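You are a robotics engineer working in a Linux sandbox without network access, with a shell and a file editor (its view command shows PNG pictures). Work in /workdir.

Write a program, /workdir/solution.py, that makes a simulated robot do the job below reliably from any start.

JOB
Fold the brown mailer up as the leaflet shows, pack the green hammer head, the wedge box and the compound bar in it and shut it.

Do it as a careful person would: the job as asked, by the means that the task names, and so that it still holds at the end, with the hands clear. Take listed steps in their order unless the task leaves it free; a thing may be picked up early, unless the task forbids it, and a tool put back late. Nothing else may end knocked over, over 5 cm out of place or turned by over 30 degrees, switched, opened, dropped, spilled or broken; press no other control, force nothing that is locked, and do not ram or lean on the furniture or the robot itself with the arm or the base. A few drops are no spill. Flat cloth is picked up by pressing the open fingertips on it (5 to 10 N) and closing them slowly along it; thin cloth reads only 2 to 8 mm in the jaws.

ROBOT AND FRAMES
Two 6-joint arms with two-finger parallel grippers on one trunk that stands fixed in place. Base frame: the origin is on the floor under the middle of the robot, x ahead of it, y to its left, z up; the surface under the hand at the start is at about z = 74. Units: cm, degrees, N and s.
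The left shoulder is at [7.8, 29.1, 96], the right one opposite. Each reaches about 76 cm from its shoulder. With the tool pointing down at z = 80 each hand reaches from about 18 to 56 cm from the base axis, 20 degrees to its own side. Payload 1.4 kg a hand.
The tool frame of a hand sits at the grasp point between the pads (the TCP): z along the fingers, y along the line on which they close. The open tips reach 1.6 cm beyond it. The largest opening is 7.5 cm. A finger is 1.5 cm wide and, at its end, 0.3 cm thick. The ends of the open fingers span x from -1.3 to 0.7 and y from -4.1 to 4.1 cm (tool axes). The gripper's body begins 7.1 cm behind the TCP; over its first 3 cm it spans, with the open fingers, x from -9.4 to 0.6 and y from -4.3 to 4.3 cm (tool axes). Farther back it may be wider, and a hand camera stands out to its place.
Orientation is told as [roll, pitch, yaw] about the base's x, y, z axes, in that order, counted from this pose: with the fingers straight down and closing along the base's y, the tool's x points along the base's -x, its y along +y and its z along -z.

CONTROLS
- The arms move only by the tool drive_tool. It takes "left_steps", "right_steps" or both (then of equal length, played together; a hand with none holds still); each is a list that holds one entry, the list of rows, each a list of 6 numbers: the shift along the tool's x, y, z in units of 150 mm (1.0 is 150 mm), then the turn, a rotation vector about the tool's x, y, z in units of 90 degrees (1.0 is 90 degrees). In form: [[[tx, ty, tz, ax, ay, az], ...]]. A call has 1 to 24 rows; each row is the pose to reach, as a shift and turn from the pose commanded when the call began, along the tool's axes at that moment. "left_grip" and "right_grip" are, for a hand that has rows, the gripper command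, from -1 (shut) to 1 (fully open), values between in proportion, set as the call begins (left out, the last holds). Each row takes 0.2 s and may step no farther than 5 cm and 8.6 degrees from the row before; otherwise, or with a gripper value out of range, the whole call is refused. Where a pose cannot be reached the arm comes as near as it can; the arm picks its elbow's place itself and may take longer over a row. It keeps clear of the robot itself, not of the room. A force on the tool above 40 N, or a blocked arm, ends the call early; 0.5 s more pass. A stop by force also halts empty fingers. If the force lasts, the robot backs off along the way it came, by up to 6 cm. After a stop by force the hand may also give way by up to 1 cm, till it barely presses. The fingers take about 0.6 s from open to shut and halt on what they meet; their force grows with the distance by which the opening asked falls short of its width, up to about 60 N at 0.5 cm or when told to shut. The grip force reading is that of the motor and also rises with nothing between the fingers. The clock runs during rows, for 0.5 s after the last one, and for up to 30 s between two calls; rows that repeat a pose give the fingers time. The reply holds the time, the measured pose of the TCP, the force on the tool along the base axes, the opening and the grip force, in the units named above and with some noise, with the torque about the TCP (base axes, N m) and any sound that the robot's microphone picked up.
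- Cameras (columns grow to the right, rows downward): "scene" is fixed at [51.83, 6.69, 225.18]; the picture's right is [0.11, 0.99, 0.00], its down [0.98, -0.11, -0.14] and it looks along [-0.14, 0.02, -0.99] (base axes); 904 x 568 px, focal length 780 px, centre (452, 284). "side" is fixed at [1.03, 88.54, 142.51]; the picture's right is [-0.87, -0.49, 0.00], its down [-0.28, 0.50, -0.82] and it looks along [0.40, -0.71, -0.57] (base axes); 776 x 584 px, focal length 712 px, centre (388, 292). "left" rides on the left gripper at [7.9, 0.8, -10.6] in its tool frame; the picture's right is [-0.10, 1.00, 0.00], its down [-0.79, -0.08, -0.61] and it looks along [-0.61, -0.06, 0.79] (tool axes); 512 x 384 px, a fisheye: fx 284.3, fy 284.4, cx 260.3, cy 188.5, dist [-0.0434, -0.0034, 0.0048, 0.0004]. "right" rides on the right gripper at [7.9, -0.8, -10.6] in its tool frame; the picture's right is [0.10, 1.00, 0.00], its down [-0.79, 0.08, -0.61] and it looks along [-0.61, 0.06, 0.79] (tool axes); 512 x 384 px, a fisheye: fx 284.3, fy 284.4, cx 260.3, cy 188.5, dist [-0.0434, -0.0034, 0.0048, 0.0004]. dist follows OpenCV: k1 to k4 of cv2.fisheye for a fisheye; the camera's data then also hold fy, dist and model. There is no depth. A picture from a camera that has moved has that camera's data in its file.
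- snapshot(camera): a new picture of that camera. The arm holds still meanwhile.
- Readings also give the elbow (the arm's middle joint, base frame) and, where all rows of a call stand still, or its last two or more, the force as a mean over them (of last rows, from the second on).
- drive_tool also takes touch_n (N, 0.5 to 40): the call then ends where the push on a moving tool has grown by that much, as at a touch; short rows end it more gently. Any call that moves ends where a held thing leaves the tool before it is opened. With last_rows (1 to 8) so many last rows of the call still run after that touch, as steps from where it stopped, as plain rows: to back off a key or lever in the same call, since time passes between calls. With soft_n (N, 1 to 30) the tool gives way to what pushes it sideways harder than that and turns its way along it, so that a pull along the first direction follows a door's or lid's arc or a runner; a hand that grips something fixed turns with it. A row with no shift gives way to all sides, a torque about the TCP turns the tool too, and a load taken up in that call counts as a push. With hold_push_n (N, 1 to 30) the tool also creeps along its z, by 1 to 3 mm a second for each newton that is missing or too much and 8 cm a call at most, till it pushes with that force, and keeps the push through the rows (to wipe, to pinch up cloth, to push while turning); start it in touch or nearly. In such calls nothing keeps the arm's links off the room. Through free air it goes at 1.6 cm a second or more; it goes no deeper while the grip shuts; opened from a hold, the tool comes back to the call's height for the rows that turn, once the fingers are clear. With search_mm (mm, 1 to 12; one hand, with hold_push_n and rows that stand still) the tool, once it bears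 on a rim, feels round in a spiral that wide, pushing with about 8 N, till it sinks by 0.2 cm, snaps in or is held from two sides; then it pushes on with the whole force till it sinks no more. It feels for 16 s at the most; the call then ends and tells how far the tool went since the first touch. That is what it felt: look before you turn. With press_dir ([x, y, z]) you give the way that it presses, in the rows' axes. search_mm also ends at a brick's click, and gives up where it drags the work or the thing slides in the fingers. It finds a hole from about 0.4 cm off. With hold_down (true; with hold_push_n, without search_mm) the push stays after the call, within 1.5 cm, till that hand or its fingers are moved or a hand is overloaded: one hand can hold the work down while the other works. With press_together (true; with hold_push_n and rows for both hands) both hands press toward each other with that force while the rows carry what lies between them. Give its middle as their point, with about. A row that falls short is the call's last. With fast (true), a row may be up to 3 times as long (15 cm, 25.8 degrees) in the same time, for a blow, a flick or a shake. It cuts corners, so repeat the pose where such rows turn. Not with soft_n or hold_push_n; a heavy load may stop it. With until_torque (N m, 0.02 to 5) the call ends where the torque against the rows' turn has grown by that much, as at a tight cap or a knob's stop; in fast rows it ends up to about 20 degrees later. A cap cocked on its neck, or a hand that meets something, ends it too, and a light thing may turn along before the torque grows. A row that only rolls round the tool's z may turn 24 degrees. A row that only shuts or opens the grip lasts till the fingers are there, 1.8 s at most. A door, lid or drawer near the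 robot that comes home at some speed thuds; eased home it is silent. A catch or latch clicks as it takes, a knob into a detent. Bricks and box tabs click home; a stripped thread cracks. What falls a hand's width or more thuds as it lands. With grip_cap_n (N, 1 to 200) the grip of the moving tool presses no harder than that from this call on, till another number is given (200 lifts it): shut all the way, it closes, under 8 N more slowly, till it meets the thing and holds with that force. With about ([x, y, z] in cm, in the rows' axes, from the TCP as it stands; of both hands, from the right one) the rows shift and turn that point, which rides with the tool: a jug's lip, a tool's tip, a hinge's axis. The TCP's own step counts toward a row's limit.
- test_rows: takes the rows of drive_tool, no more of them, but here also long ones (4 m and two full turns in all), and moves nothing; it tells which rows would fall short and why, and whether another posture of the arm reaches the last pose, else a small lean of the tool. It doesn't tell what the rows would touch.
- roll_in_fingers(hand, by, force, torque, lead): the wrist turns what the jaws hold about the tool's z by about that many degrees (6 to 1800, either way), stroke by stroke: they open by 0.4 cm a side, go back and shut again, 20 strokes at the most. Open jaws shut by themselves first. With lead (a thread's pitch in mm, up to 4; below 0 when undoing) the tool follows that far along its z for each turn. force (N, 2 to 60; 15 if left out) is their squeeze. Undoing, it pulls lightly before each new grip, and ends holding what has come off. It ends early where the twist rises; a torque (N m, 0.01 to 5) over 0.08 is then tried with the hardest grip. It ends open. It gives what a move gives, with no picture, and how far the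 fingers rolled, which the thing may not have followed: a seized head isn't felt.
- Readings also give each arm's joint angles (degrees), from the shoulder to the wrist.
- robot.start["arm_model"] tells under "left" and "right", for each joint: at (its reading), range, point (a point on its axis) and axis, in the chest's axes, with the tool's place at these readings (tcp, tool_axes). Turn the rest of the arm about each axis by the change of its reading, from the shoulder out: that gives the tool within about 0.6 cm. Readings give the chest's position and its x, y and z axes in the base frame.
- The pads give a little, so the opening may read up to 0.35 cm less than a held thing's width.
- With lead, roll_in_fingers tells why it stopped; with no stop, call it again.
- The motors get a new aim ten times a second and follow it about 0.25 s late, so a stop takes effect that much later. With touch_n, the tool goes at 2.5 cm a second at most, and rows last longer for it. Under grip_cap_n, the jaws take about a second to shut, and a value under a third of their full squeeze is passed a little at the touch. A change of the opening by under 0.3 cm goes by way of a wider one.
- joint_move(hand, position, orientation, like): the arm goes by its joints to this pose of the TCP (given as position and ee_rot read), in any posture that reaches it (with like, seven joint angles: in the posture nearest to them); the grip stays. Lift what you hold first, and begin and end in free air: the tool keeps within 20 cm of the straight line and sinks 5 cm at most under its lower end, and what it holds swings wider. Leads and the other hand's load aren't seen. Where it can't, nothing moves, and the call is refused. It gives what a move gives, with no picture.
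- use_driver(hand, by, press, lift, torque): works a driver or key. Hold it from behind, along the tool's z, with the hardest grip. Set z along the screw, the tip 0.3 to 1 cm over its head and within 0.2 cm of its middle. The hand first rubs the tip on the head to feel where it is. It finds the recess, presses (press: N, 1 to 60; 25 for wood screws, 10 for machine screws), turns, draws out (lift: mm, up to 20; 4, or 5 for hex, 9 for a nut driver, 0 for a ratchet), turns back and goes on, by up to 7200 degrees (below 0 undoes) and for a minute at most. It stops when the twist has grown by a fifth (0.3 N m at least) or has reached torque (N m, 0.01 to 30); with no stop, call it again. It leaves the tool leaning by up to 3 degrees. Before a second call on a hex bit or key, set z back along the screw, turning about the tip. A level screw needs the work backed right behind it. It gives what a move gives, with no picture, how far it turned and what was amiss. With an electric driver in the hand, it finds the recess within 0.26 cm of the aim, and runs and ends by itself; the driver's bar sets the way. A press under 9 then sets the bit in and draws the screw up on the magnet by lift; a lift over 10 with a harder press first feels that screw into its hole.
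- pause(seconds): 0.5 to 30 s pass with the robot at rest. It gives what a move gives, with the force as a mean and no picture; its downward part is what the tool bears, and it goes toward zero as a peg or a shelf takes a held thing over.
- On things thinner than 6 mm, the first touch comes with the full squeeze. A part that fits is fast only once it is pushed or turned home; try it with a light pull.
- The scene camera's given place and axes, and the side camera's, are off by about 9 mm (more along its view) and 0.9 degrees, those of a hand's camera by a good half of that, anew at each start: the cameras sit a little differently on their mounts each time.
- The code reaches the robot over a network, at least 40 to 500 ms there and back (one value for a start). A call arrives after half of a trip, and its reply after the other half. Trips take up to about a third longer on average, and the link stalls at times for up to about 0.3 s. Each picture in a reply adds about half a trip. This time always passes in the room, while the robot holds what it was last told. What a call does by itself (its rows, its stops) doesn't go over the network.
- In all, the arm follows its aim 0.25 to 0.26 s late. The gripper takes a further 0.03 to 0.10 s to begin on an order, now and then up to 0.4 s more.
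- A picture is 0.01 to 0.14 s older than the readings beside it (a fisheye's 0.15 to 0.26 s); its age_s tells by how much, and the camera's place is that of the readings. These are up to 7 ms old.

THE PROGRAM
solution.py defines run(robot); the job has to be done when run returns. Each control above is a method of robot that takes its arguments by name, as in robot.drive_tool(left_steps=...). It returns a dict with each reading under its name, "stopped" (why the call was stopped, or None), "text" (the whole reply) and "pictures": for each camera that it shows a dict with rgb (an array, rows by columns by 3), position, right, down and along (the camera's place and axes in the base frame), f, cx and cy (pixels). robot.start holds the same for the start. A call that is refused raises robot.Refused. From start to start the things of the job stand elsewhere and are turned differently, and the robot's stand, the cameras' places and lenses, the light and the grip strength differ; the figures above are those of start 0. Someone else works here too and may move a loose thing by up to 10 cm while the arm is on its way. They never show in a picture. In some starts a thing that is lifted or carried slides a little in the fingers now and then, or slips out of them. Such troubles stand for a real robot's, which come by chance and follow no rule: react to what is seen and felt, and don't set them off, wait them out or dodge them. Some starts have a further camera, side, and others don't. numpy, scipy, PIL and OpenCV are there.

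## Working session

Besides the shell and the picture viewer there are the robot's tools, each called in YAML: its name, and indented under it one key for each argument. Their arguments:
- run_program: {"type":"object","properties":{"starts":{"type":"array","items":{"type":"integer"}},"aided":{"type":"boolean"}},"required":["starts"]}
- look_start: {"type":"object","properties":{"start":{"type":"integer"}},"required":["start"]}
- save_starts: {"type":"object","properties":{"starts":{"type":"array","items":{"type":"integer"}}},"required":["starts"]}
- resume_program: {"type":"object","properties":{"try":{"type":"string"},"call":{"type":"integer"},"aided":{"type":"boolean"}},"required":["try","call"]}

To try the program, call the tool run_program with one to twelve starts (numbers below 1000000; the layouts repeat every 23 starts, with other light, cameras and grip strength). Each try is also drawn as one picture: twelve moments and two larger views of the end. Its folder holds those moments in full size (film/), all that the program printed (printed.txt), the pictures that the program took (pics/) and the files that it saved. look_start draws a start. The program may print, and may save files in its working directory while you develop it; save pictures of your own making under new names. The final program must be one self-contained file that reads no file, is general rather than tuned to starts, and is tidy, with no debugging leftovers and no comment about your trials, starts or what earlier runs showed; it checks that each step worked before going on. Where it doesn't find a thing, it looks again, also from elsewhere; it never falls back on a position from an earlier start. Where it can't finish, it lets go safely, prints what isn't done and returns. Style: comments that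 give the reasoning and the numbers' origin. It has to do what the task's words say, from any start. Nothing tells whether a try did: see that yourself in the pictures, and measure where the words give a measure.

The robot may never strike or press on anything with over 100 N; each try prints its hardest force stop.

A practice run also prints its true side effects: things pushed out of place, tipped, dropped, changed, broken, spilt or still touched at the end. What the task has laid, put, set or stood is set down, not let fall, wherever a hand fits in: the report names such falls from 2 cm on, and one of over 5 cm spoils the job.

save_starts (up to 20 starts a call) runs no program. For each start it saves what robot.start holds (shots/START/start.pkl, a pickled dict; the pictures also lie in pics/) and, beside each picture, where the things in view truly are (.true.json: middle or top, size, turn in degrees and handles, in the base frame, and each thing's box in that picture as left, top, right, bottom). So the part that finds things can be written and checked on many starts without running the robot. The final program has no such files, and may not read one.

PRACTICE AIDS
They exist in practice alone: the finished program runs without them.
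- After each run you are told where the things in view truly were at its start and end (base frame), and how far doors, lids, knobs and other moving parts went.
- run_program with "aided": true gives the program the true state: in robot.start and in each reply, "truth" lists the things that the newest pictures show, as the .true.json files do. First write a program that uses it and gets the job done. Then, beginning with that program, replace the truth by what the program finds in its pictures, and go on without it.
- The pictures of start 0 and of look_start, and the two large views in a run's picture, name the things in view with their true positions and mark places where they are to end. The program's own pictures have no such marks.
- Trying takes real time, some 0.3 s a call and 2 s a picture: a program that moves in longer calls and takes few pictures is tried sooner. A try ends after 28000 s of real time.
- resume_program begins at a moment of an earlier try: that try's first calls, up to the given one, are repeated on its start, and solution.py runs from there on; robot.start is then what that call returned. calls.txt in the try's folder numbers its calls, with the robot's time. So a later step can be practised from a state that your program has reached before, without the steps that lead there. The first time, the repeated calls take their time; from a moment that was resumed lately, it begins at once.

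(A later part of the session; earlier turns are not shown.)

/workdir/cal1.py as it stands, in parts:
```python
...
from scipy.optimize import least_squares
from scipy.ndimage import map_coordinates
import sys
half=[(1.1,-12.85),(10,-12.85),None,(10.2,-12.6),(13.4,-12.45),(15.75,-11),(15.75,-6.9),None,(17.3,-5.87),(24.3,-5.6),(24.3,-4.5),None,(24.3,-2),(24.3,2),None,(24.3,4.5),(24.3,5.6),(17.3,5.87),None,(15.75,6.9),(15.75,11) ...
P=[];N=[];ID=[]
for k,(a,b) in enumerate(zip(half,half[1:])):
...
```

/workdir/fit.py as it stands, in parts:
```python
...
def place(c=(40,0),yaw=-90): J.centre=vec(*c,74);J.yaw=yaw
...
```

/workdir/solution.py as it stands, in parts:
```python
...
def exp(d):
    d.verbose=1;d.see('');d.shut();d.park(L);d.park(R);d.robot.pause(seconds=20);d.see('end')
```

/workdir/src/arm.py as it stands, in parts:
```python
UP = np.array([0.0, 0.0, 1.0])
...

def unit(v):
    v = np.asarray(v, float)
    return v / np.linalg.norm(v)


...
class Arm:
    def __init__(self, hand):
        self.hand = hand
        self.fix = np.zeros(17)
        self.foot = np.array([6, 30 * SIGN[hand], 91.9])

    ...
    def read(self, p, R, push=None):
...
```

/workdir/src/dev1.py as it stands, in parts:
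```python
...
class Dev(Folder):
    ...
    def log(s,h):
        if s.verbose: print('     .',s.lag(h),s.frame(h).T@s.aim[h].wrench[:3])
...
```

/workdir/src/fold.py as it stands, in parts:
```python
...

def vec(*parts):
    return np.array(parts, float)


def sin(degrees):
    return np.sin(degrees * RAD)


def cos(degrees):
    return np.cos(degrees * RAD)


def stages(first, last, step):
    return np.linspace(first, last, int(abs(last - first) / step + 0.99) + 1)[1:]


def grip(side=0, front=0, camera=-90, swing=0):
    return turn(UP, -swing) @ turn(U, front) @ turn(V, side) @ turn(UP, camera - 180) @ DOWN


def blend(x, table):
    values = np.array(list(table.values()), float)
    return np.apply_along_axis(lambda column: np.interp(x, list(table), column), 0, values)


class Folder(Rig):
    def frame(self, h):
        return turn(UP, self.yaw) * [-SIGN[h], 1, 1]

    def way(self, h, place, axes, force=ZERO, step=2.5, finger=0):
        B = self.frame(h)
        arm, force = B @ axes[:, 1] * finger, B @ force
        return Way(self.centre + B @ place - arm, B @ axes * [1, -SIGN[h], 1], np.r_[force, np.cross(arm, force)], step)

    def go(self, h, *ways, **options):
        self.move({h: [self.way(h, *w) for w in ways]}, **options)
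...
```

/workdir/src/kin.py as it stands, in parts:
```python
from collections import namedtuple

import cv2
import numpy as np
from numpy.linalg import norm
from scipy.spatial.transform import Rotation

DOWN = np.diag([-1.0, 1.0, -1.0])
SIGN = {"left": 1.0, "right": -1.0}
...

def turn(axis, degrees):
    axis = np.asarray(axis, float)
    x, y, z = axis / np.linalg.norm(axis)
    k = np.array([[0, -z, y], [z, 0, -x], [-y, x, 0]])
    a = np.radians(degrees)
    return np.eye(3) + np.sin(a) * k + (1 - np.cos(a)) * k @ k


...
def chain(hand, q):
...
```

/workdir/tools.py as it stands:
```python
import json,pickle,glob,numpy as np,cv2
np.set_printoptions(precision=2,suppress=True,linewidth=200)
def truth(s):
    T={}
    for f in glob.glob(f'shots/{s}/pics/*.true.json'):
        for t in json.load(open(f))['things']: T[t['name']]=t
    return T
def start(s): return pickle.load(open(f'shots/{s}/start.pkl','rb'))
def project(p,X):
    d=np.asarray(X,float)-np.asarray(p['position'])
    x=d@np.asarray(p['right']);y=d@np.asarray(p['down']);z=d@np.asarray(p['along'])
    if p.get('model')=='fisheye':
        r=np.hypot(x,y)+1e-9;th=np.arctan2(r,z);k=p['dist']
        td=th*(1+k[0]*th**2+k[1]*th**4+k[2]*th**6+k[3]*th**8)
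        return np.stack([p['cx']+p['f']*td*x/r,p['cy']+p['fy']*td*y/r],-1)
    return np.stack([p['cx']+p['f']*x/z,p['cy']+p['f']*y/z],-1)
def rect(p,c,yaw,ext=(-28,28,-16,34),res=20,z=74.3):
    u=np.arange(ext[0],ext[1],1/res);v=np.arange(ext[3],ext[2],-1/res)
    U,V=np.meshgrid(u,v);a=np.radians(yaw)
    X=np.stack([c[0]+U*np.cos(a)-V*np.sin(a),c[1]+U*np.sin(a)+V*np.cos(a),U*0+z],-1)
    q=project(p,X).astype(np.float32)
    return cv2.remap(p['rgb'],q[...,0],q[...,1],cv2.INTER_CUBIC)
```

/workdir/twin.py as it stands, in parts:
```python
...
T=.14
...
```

View /workdir/v/a.png

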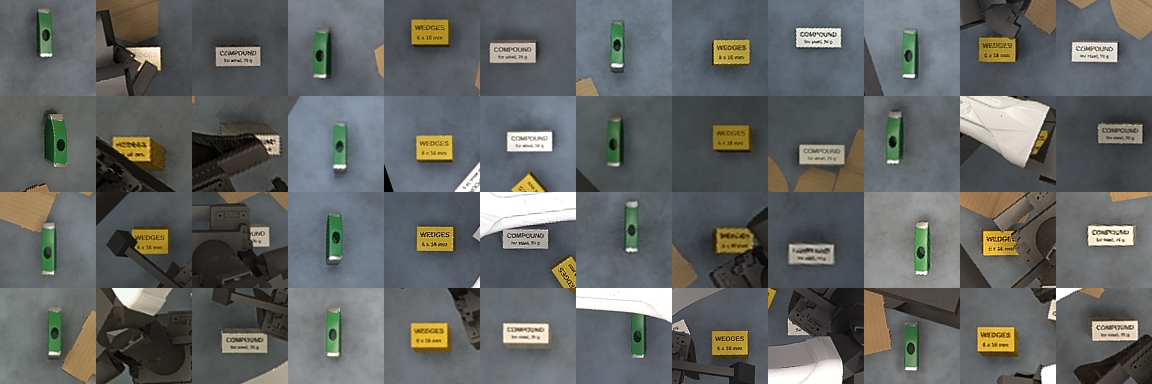

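```bash
cd /workdir; mkdir -p new; cp src/kin.py new/a_kin.py; cat > new/b_body.py <<'E'


def beads(first, last, radius):
    count = int(norm(np.subtract(last, first)) / max(radius, 0.8)) + 2
    return [(*centre, radius) for centre in np.linspace(first, last, count)]


FINGER = np.array([(-0.1, 0.1, 1.1, 0.5), *beads((0, 0.2, 0.3), (0, 0.4, -2), 0.6), *beads((-0.9, 0.1, 0.4), (-8.6, 0.3, -6), 0.6),
                   *beads((-0.5, 0.7, -3), (-0.5, 1.3, -6), 1.1), *beads((-1.9, 0.3, -2), (-6.5, 0.6, -6), 1.0),
                   *beads((-2.2, 0.7, -4), (-3.6, 1, -6), 1.2)])
PALM = np.array([*beads((-0.8, 3, -8.5), (-8, 3, -8.5), 1.6), *beads((-0.8, 0, -8.5), (-8, 0, -8.5), 1.6),
                 *beads((-0.8, -3, -8.5), (-8, -3, -8.5), 1.6), *beads((-4.5, 0, -12), (-4.5, 0, -15), 3.1),
                 *beads((9, 1, -12), (9, -1, -12), 1.7), *beads((0, 0, -12), (8, 0, -12), 0.7)])
LINKS = [np.array(link) for link in (
    beads((2, 0, -1), (0, 0, 2), 2.9),
    beads((5.2, 0, 4.3), (7.6, 0, 7.3), 3.6) + beads((2.1, 0, 3.9), (7.4, 0, 3.5), 2.4) + beads((0.4, -1.8, 0.5), (0.4, 1.8, 0.5), 3.6),
    beads((5, 0, 3.4), (25.2, 0, 0.3), 4.1),
    beads((0, 0, 0), (26, 0, 0), 5.2))]


def carried(balls, p, R):
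    return np.c_[p + balls[:, :3] @ R.T, balls[:, 3]]


def hand_balls(p, R, width):
    finger = FINGER + (0, width / 2, 0, 0)
    return carried(np.vstack([finger, finger * (1, -1, 1, 1), PALM]), p, R)


def arm_balls(hand, q, width):
    p, R, P, A = chain(hand, q)
    wrist = np.stack([R[:, 2], np.cross(A[4], R[:, 2]) * SIGN[hand], A[4] * SIGN[hand]], 1)
    balls = [hand_balls(p, R, width), carried(LINKS[0], P[4], wrist)]
    for link, k in zip(LINKS[1:], (3, 2, 1)):
        along = unit(P[k + 1] - P[k])
        balls.append(carried(link, P[k], np.stack([along, A[3], np.cross(along, A[3])], 1)))
    return np.vstack(balls)


def gap(balls, others):
    return (cdist(balls[:, :3], others[:, :3]) - balls[:, 3:] - others[:, 3]).min()


def trunk_gap(balls):
    upper, fore = len(LINKS[3]), len(LINKS[2])
    x, y, z, r = balls[:-upper - fore].T
    plate = np.hypot(np.maximum(x - 16, 0), np.maximum(z - 89.2, 0))
    foot = np.sqrt((x - 5) ** 2 + (abs(y) - 30) ** 2 + np.maximum(abs(z - 90) - 6, 0) ** 2) - 6
    return min((np.minimum(plate, foot) - r).min(), gap(balls[:2 * len(FINGER) + len(PALM)], balls[-upper:]) + 2)
E
cat > new/d_card.py <<'E'


CARD = 0.28
Panel = namedtuple("Panel", "parent hinge axis outline")


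def cut_blank():
    def wide(*corners):
        return [*corners, *[(-u, v) for u, v in corners[::-1]]]

    def tall(*corners):
        return [*[(u, -v) for u, v in corners], *corners[::-1]]

    def add(name, parent, hinge, axis, outline, mirror=(1, 1)):
        outline = (np.array(outline, float) * mirror)[::mirror[0] * mirror[1]]
        panels[name] = Panel(parent, vec(*hinge, 0) * (*mirror, 1), axis * mirror[0], outline)

    panels = {}
    add("floor", None, (0, 0), U, wide((10.32, -6.15), (10.32, 6.15)))
    add("front", "floor", (0, -6.15), -U, wide((0.5, -11.85), (1.1, -12.85), (10, -12.85), (10, -6.15)))
    add("back", "floor", (0, 6.15), U, wide((10, 6.15), (10, 12.88)))
    add("lid", "back", (0, 12.88), U, wide((9.2, 12.88), (9.2, 24.86)))
    add("flap", "lid", (0, 24.86), U, wide((8.75, 24.86), (8.7, 29.2), (8.1, 30.45), (6.8, 31)))
    ear = [(10, 6.5), (15.4, 6.55), (15.75, 6.9), (15.75, 11), (13.4, 12.45), (10, 12.6)]
    for side, s in (("right", 1), ("left", -1)):
        add(side + " front ear", "front", (10, 0), -V, ear, (s, -1))
        add(side + " back ear", "back", (10, 0), -V, ear, (s, 1))
        add(side + " wall", "floor", (10.32, 0), -V, tall((10.32, 6.3), (17.02, 6.3)), (s, 1))
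        add(side + " rim", side + " wall", (17.02, 0), -V, tall((17.02, 5.87), (17.7, 5.87)), (s, 1))
        add(side + " liner", side + " rim", (17.7, 0), -V,
            tall((17.7, 5.87), (24.25, 5.6), (24.25, 4.45), (24.6, 4.3), (24.6, 2.2), (24.25, 2.05)), (s, 1))
        add(side + " wing", "lid", (9.2, 0), -V,
            [(9.2, 13.15), (10.3, 13.4), (11.45, 13.9), (13.17, 15.45), (15, 18.3), (15, 22.2), (9.2, 24.15)], (s, 1))
    return panels


def stake_edges():
    rows = []
    for k, panel in enumerate(PANELS.values()):
        for a, b in zip(panel.outline, np.roll(panel.outline, -1, 0)):
            (du, dv), count = unit(b - a), int(norm(b - a) / 0.7)
            rows += [(k, *(a + (b - a) * (i + 0.5) / count), 0, dv, -du, 0) for i in range(count)]
    rows = np.array(rows)
    return rows[:, 0].astype(int), rows[:, 1:4], rows[:, 4:]


def draw_blank():
    sheet = np.full((700, 700), 255, np.uint8)
    for k, panel in enumerate(PANELS.values()):
        cv2.fillPoly(sheet, [np.int32((panel.outline * 10 + 350) * 16)], k, shift=4)
    return sheet


PANELS = cut_blank()
NAMES = list(PANELS)
EDGE_PANEL, EDGE_POINT, EDGE_OUT = stake_edges()
SHEET = draw_blank()
FLAT = dict.fromkeys(["x", "y", "z", "roll", "pitch", "yaw", *NAMES[1:]], 0.0)


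def panel_at(u, v):
    return SHEET[np.clip(v * 10 + 350.5, 0, 699).astype(int), np.clip(u * 10 + 350.5, 0, 699).astype(int)]


def frames(box):
    R = {"floor": turn(U, box["roll"]) @ turn(V, box["pitch"]) @ turn(UP, box["yaw"])}
    t = {"floor": vec(box["x"], box["y"], box["z"] + TABLE + CARD / 2)}
    for name in NAMES[1:]:
        parent, hinge, axis, _ = PANELS[name]
        R[name] = R[parent] @ turn(axis, box[name])
        t[name] = t[parent] + (R[parent] - R[name]) @ hinge
    return np.array(list(R.values())), np.array(list(t.values()))


def posed(box, panel=EDGE_PANEL, points=EDGE_POINT):
    R, t = frames(box)
    return t[panel] + np.einsum("nij,nj->ni", R[panel], points)


def first_hit(R, t, eye, rays):
    start, way = np.einsum("kji,kj->ki", R, eye - t)[:, None], rays @ R
    far = -start[..., 2] / (way[..., 2] + 1e-9)
    u, v = (start[..., k] + far * way[..., k] for k in (0, 1))
    far[(panel_at(u, v) != np.arange(len(R))[:, None]) | (far < 0)] = np.inf
    return far.argmin(0), far.min(0)
E
cat > new/e_view.py <<'E'


Match = namedtuple("Match", "panel point pixel normal offset quality outer")


class View:
    def __init__(self, name, picture, cast):
        self.name = name
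        self.given = np.array(picture["position"]), np.stack([picture[k] for k in ("right", "down", "along")], 1)
        self.place, self.axes = self.given
        self.focus = vec(picture["f"], picture.get("fy", picture["f"]))
        self.middle = vec(picture["cx"], picture["cy"])
        self.angles = np.linspace(0, 1.45, 1500)
        self.radii = np.tan(self.angles)
        if picture.get("model") == "fisheye":
            self.radii = self.angles * np.polyval([*picture["dist"][::-1], 1], self.angles ** 2)
        red, green, blue = np.log(cv2.GaussianBlur(np.float32(picture["rgb"]), (0, 0), 0.7) + 4).transpose(2, 0, 1)
        self.warm = red - blue - np.float32(cast[0])
        self.green = green - (red + blue) / 2 - np.float32(cast[1])
        self.light = (red + green) / 2
        self.card = np.clip(self.warm / 0.4 - 0.35, 0, 1) * (self.green < 0.3) * (self.light > np.log(14))
        self.clear = np.ones_like(self.card)

    def project(self, points):
        d = (points - self.place) @ self.axes
        off = np.hypot(d[..., 0], d[..., 1]) + 1e-9
        radius = np.interp(np.arctan2(off, d[..., 2]), self.angles, self.radii)
        return self.middle + self.focus * d[..., :2] * (radius / off)[..., None]

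    def rays(self, pixels):
        d = (pixels - self.middle) / self.focus
        radius = norm(d, axis=1) + 1e-9
        angle = np.interp(radius, self.radii, self.angles)
        return np.c_[d * (np.sin(angle) / radius)[:, None], np.cos(angle)] @ self.axes.T

    def ground(self, pixels, height):
        rays = self.rays(pixels)
        return self.place + rays * (TABLE + height - self.place[2]) / np.minimum(rays[:, 2:], -0.01)

    def hide(self, balls):
        ahead = (balls[:, :3] - self.place) @ self.axes[:, 2]
        far = norm(balls[:, :3] - self.place, axis=1)
        seen = (far > balls[:, 3] + 2.5) & (ahead > 0.15 * far)
        sizes = self.focus[0] * 1.1 * (balls[seen, 3] + 0.15) / far[seen] + 3
        for centre, size in zip(self.project(balls[seen, :3]), sizes):
            cv2.circle(self.clear, centre.round().astype(int).tolist(), int(size), 0, -1)

    @cached_property
    def vote(self):
        return np.where(self.card > 0.7, 1, -self.clear).astype(np.float32)

    @cached_property
    def coarse(self):
        step = 3 if self.name in SIGN else 2
        return step, np.ascontiguousarray(cv2.blur(self.vote, (3, 3))[::step, ::step])

    def overlap(self, corners):
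        step, vote = self.coarse
        shape = np.zeros(vote.shape, np.uint8)
        for outline in np.split(np.int32(self.project(corners) * 16 / step), np.flatnonzero(np.diff(EDGE_PANEL)) + 1):
            cv2.fillPoly(shape, [outline], 1, shift=4)
        return vote[shape > 0].sum() * (step * norm(corners[0] - self.place) / self.focus[0]) ** 2

    def match(self, box, reach):
        R, t = frames(box)
        points, face = posed(box), R[EDGE_PANEL, :, 2]
        out = np.einsum("nij,nj->ni", R[EDGE_PANEL], EDGE_OUT)
        far = norm(points - self.place, axis=1)[:, None]
        across = np.cross(np.cross(out, face), (points - self.place) / far)
        broadside = norm(across, axis=1)
        across *= (np.sign((across * out).sum(1)) / (broadside + 1e-9))[:, None]
        skin = CARD / 2 * np.sign((across * face).sum(1))[:, None]
        rim, size = points + skin * face, far / self.focus[0]
        hidden = first_hit(R, t, self.place, (points - self.place) / far)[1] < far[:, 0] - 0.25
        behind, depth = first_hit(R, t, self.place, (rim + 2.5 * size * across - self.place) / far)
        outer = np.isinf(depth) & np.isinf(first_hit(R, t, self.place, rim + 5 * size * across - self.place)[1])
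        inner = np.isfinite(depth) & (abs((R[behind, :, 2] * face).sum(1)) < 0.9) & (depth > far[:, 0] - 2)
        pixel = self.project(rim)
        normal = self.project(rim + size * across) - pixel
        normal /= norm(normal, axis=1)[:, None] + 1e-9
        keep = ~hidden & (outer | inner) & (broadside > 0.3) & (abs(sample(self.vote, pixel + 3 * normal)) > 0.01)
        pixel, normal, outer = pixel[keep], normal[keep], outer[keep]

        steps = np.arange(-reach - 4, reach + 5)
        line = pixel[:, None] + steps[:, None] * normal[:, None]
        card, light, clear = (sample(image, line) for image in (self.card, self.light, self.clear))
        slope = np.where(outer[:, None], card[:, 2:-4] - card[:, 4:-2], abs(light[:, 2:-4] - light[:, 4:-2]) * 4)
        before, peak, after = slope[:, :-2], slope[:, 1:-1], slope[:, 2:]
        right = card[:, 2:-6] * np.where(outer[:, None], (1 - card[:, 7:-1]) * clear[:, 7:-1], card[:, 7:-1])
        quality = right * np.clip(peak / 0.4, 0, 1) ** 2 * (peak >= before) * (peak > after)
        best = np.arange(len(pixel)), (quality * np.exp(-(steps[4:-4] / reach) ** 2)).argmax(1)
        offset = steps[4:-4] + np.clip((after - before) / (4 * peak - 2 * before - 2 * after + 1e-6), -0.5, 0.5)
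        return Match(EDGE_PANEL[keep], (EDGE_POINT + skin * UP)[keep], pixel + offset[best][:, None] * normal,
                     normal, offset[best], quality[best], outer)

    def misfit(self, box, match):
        return ((self.project(posed(box, match.panel, match.point)) - match.pixel) * match.normal).sum(1)


def sample(image, pixels):
    return map_coordinates(image, np.moveaxis(pixels, -1, 0)[::-1], order=1)


def grid(xs, ys, height=0):
    return np.stack(np.broadcast_arrays(xs[:, None], ys, TABLE + height), -1)


def search_blank(views, yaws):
    xs, ys, span = np.arange(-20.0, 101), np.arange(-80.0, 81), np.arange(-34.0, 35)
    vote = sum(sample(view.vote, view.project(grid(xs, ys))) for view in views) / len(views)
    found = []
    for yaw in yaws:
        u, v, _ = np.moveaxis(grid(span, span) @ turn(UP, yaw), -1, 0)
        shape = np.float32(panel_at(u, v) < 255)
        score = cv2.matchTemplate(vote, 2 * shape - cv2.dilate(shape, np.ones((5, 5))), cv2.TM_CCORR)
        i, j = np.unravel_index(score.argmax(), score.shape)
        found.append((score[i, j], xs[i + 34], ys[j + 34], yaw))
    score, x, y, yaw = max(found)
    return score, {**FLAT, "x": x, "y": y, "yaw": float(yaw)}


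def fit_outline(views, box, doubt):
    def score(trial):
        corners = posed(trial)
        strain = sum(abs(trial[k] - first[k]) / doubt[k] for k in doubt)
        return sum(view.overlap(corners) for view in views) - 2 * strain

    first = box
    best = score(box)
    for scale in (1, 0.4, 0.15):
        better = True
        while better:
            better = False
            for key, sign in product(doubt, (scale, -scale)):
                trial = {**box, key: box[key] + sign * doubt[key]}
                value = score(trial)
                if value > best:
                    best, box, better = value, trial, True
    return box


def fit_edges(views, box, doubt, reaches=(6, 4, 3), expected=None):
    keys, scale = list(doubt), np.array(list(doubt.values()), float)
    expected = expected or box
    for reach in reaches:
        matches = [view.match(box, reach) for view in views]

        def misfit(trial):
            return np.concatenate([view.misfit(trial, match) for view, match in zip(views, matches)])

        error = misfit(box)
        trust = np.concatenate([m.quality * np.where(m.outer, 1, 0.3) for m in matches])
        J = np.stack([(misfit({**box, k: box[k] + 0.01 * doubt[k]}) - error) / 0.01 for k in keys], 1)
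        strain = np.array([box[k] - expected[k] for k in keys]) / scale
        change = np.zeros(len(keys))
        for width in reach * vec(0.6, 0.4, 0.3, 0.25, 0.25):
            weight = 0.2 * trust / (1 + ((error + J @ change) / width) ** 2) ** 2
            change = -np.linalg.solve(J.T * weight @ J + np.eye(len(keys)), J.T * weight @ error + strain)
        box = {**box, **{k: box[k] + d for k, d in zip(keys, change * scale)}}
    return box


def agreement(views, box, reach=3):
    matches = [view.match(box, reach) for view in views]
    return (np.concatenate([m.panel for m in matches]),
            np.concatenate([m.quality * np.exp(-(m.offset / reach * 1.3) ** 2) for m in matches]),
            np.concatenate([m.outer for m in matches]))
E
python3 - <<'E'
s=open('/workdir/new/a_kin.py').read()
s=s.replace("from collections import namedtuple\n","from collections import namedtuple\nfrom functools import cached_property\nfrom itertools import product\n").replace("from scipy.spatial.transform","from scipy.ndimage import map_coordinates\nfrom scipy.optimize import least_squares\nfrom scipy.spatial.distance import cdist\nfrom scipy.spatial.transform")
s=s.replace('''DOWN = np.diag''','''U, V, UP = np.eye(3)
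ZERO = np.zeros(3)
RAD = np.pi / 180
TABLE = 74.0
OTHER = {"left": "right", "right": "left"}
DOWN = np.diag''')
s=s.replace('''def turn(axis, degrees):
    axis = np.asarray(axis, float)
    x, y, z = axis / np.linalg.norm(axis)
    k = np.array([[0, -z, y], [z, 0, -x], [-y, x, 0]])
    a = np.radians(degrees)
    return np.eye(3) + np.sin(a) * k + (1 - np.cos(a)) * k @ k
''','''def vec(*parts):
    return np.array(parts, float)


def unit(v):
    return v / norm(v)


def sin(degrees):
    return np.sin(degrees * RAD)


def cos(degrees):
    return np.cos(degrees * RAD)


def wrap(degrees):
    return (degrees + 180) % 360 - 180


def heading(v):
    return np.degrees(np.arctan2(v[1], v[0]))


def spin(rotation):
    return cv2.Rodrigues(np.asarray(rotation, float) * RAD)[0]


def turn(axis, degrees):
    return spin(np.multiply(axis, degrees))


def rotvec(R):
    return Rotation.from_matrix(R).as_rotvec(degrees=True)
''')
open('/workdir/new/a_kin.py','w').write(s)
s=open('/workdir/src/arm.py').read()
a=s.index("UP = ");b=s.index("TIP = ");s=s[:a]+s[b:]
a=s.index("def unit");b=s.index("def sag");s=s[:a]+s[b:]
s=s.replace("np.zeros(17)","np.zeros(11)").replace("[12:15]","[6:9]").replace("[15:17]","[9:]")
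open('/workdir/new/c_arm.py','w').write(s)
E
cat > /tmp/a.py <<'E'
from tools import *
import time
exec(''.join(open(f).read() for f in sorted(glob.glob('new/[a-e]_*.py'))))
for s in range(26):
    S=start(s);T=truth(s)['brown mailer'];t0=time.time()
    balls=np.vstack([arm_balls(h,np.delete(S[h+'_joint angles'],2),7.5) for h in SIGN]);o=''
    for c in('scene','side'):
        v=View(c,S['pictures'][c],(-.12,.01));v.hide(balls)
        sc,b=search_blank([v],range(-180,180,5))
        b=fit_edges([v],b,dict(x=2,y=2,yaw=3,z=1,roll=1,pitch=1))
        _,q,out=agreement([v],b)
        o+=' | %4d %5.1f %5.1f %5.1f %3d %.2f'%(sc,b['x']-T['centre'][0],b['y']-T['centre'][1],wrap(b['yaw']-T['yaw']),len(q),q.mean())
    print(s,o,'%.1f'%(time.time()-t0))
E
python3 /tmp/a.py
```

```text
0  | 1302  -2.1  -1.0   0.7 167 0.81 | 1560  -0.5  -0.2  -0.5 185 0.92 0.1
1  | 1681  -2.1   0.3   0.1 201 0.95 | 1720   0.3  -0.5   0.7 211 0.97 0.1
2  | 1544  -1.7   0.5  -0.5 161 0.86 | 1649   1.7  -1.7   0.1 195 0.85 0.1
3  | 1363  -1.1  -0.8  -1.1 177 0.96 | 1710  -0.4   0.2  -0.6 222 0.96 0.1
4  | 1526   1.7  -0.1   0.1 183 0.85 | 1519  -0.1   0.8  -0.6 176 0.79 0.1
5  | 1560   0.3   0.3  -0.2 197 0.91 | 1705  -0.1   0.6   0.2 221 0.97 0.1
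6  | 1594  -1.1   1.4  -0.1 197 0.93 | 1628  -0.1   0.8   0.2 212 0.86 0.1
7  | 1310   2.1   2.4  -0.6 152 0.93 | 1616  -0.6  -1.0  -0.6 200 0.95 0.1
8  | 1432   0.5   1.0   0.5 200 0.95 | 1593  -0.7   0.2   0.1 190 0.95 0.1
9  | 1173  -0.4   0.4  -0.2 170 0.92 | 1683  -1.1   0.8  -0.1 222 0.85 0.1
10  | 1705  -1.3  -2.2  -0.0 222 0.95 | 1416   2.4  -0.1  -0.2 168 0.97 0.1
11  | 1302  -1.5   0.6   0.9 147 0.82 | 1462   0.3   0.5  -0.3 166 0.77 0.1
12  |  852   1.0  -0.7  -0.2 148 0.65 | 1587  -0.8   1.2  -0.2 211 0.69 0.1
13  | 1268   0.6  -0.6  -0.7 181 0.92 | 1631  -0.5  -1.4  -0.6 198 0.92 0.1
14  | 1560  -1.8   0.4   0.4 169 0.88 | 1396   0.6   0.5   0.1 156 0.90 0.1
15  | 1175   1.8   0.4   0.0 135 0.81 | 1494  -0.3   0.3  -0.2 188 0.83 0.1
16  | 1509   0.3  -0.8   0.8 165 0.93 | 1109  -0.0   0.1  -0.0 140 0.75 0.1
17  | 1026  -0.1   0.4  -1.3 139 0.68 | 1643  -0.3   0.3  -0.2 203 0.92 0.1
18  | 1536   0.1   1.8   0.7 190 0.95 | 1250  -0.4   0.3  -0.2 129 0.93 0.1
19  | 1583   0.7  -1.3   0.4 199 0.96 | 1640   1.8   0.3   0.7 201 0.97 0.1
20  | 1453  -0.9   0.9   0.3 190 0.97 | 1587   0.0   0.1   0.6 179 0.91 0.1
21  | 1282   1.0   0.6   0.4 160 0.95 | 1654   1.6   1.6  -0.3 188 0.96 0.1
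22  | 1454  -0.3  -1.3   0.7 176 0.90 | 1281   1.1  -0.4   0.8 117 0.91 0.1
23  | 1241  -0.3  -0.2   0.6 110 0.90 |  889   1.4  -0.7   0.2 147 0.68 0.1
24  | 1537   1.9   0.3  -0.2 158 0.85 | 1751  -0.3   1.1  -0.0 223 0.93 0.1
25  | 1584  -0.8  -0.8   0.5 189 0.90 | 1610   0.5   0.1  -0.3 201 0.80 0.1
```

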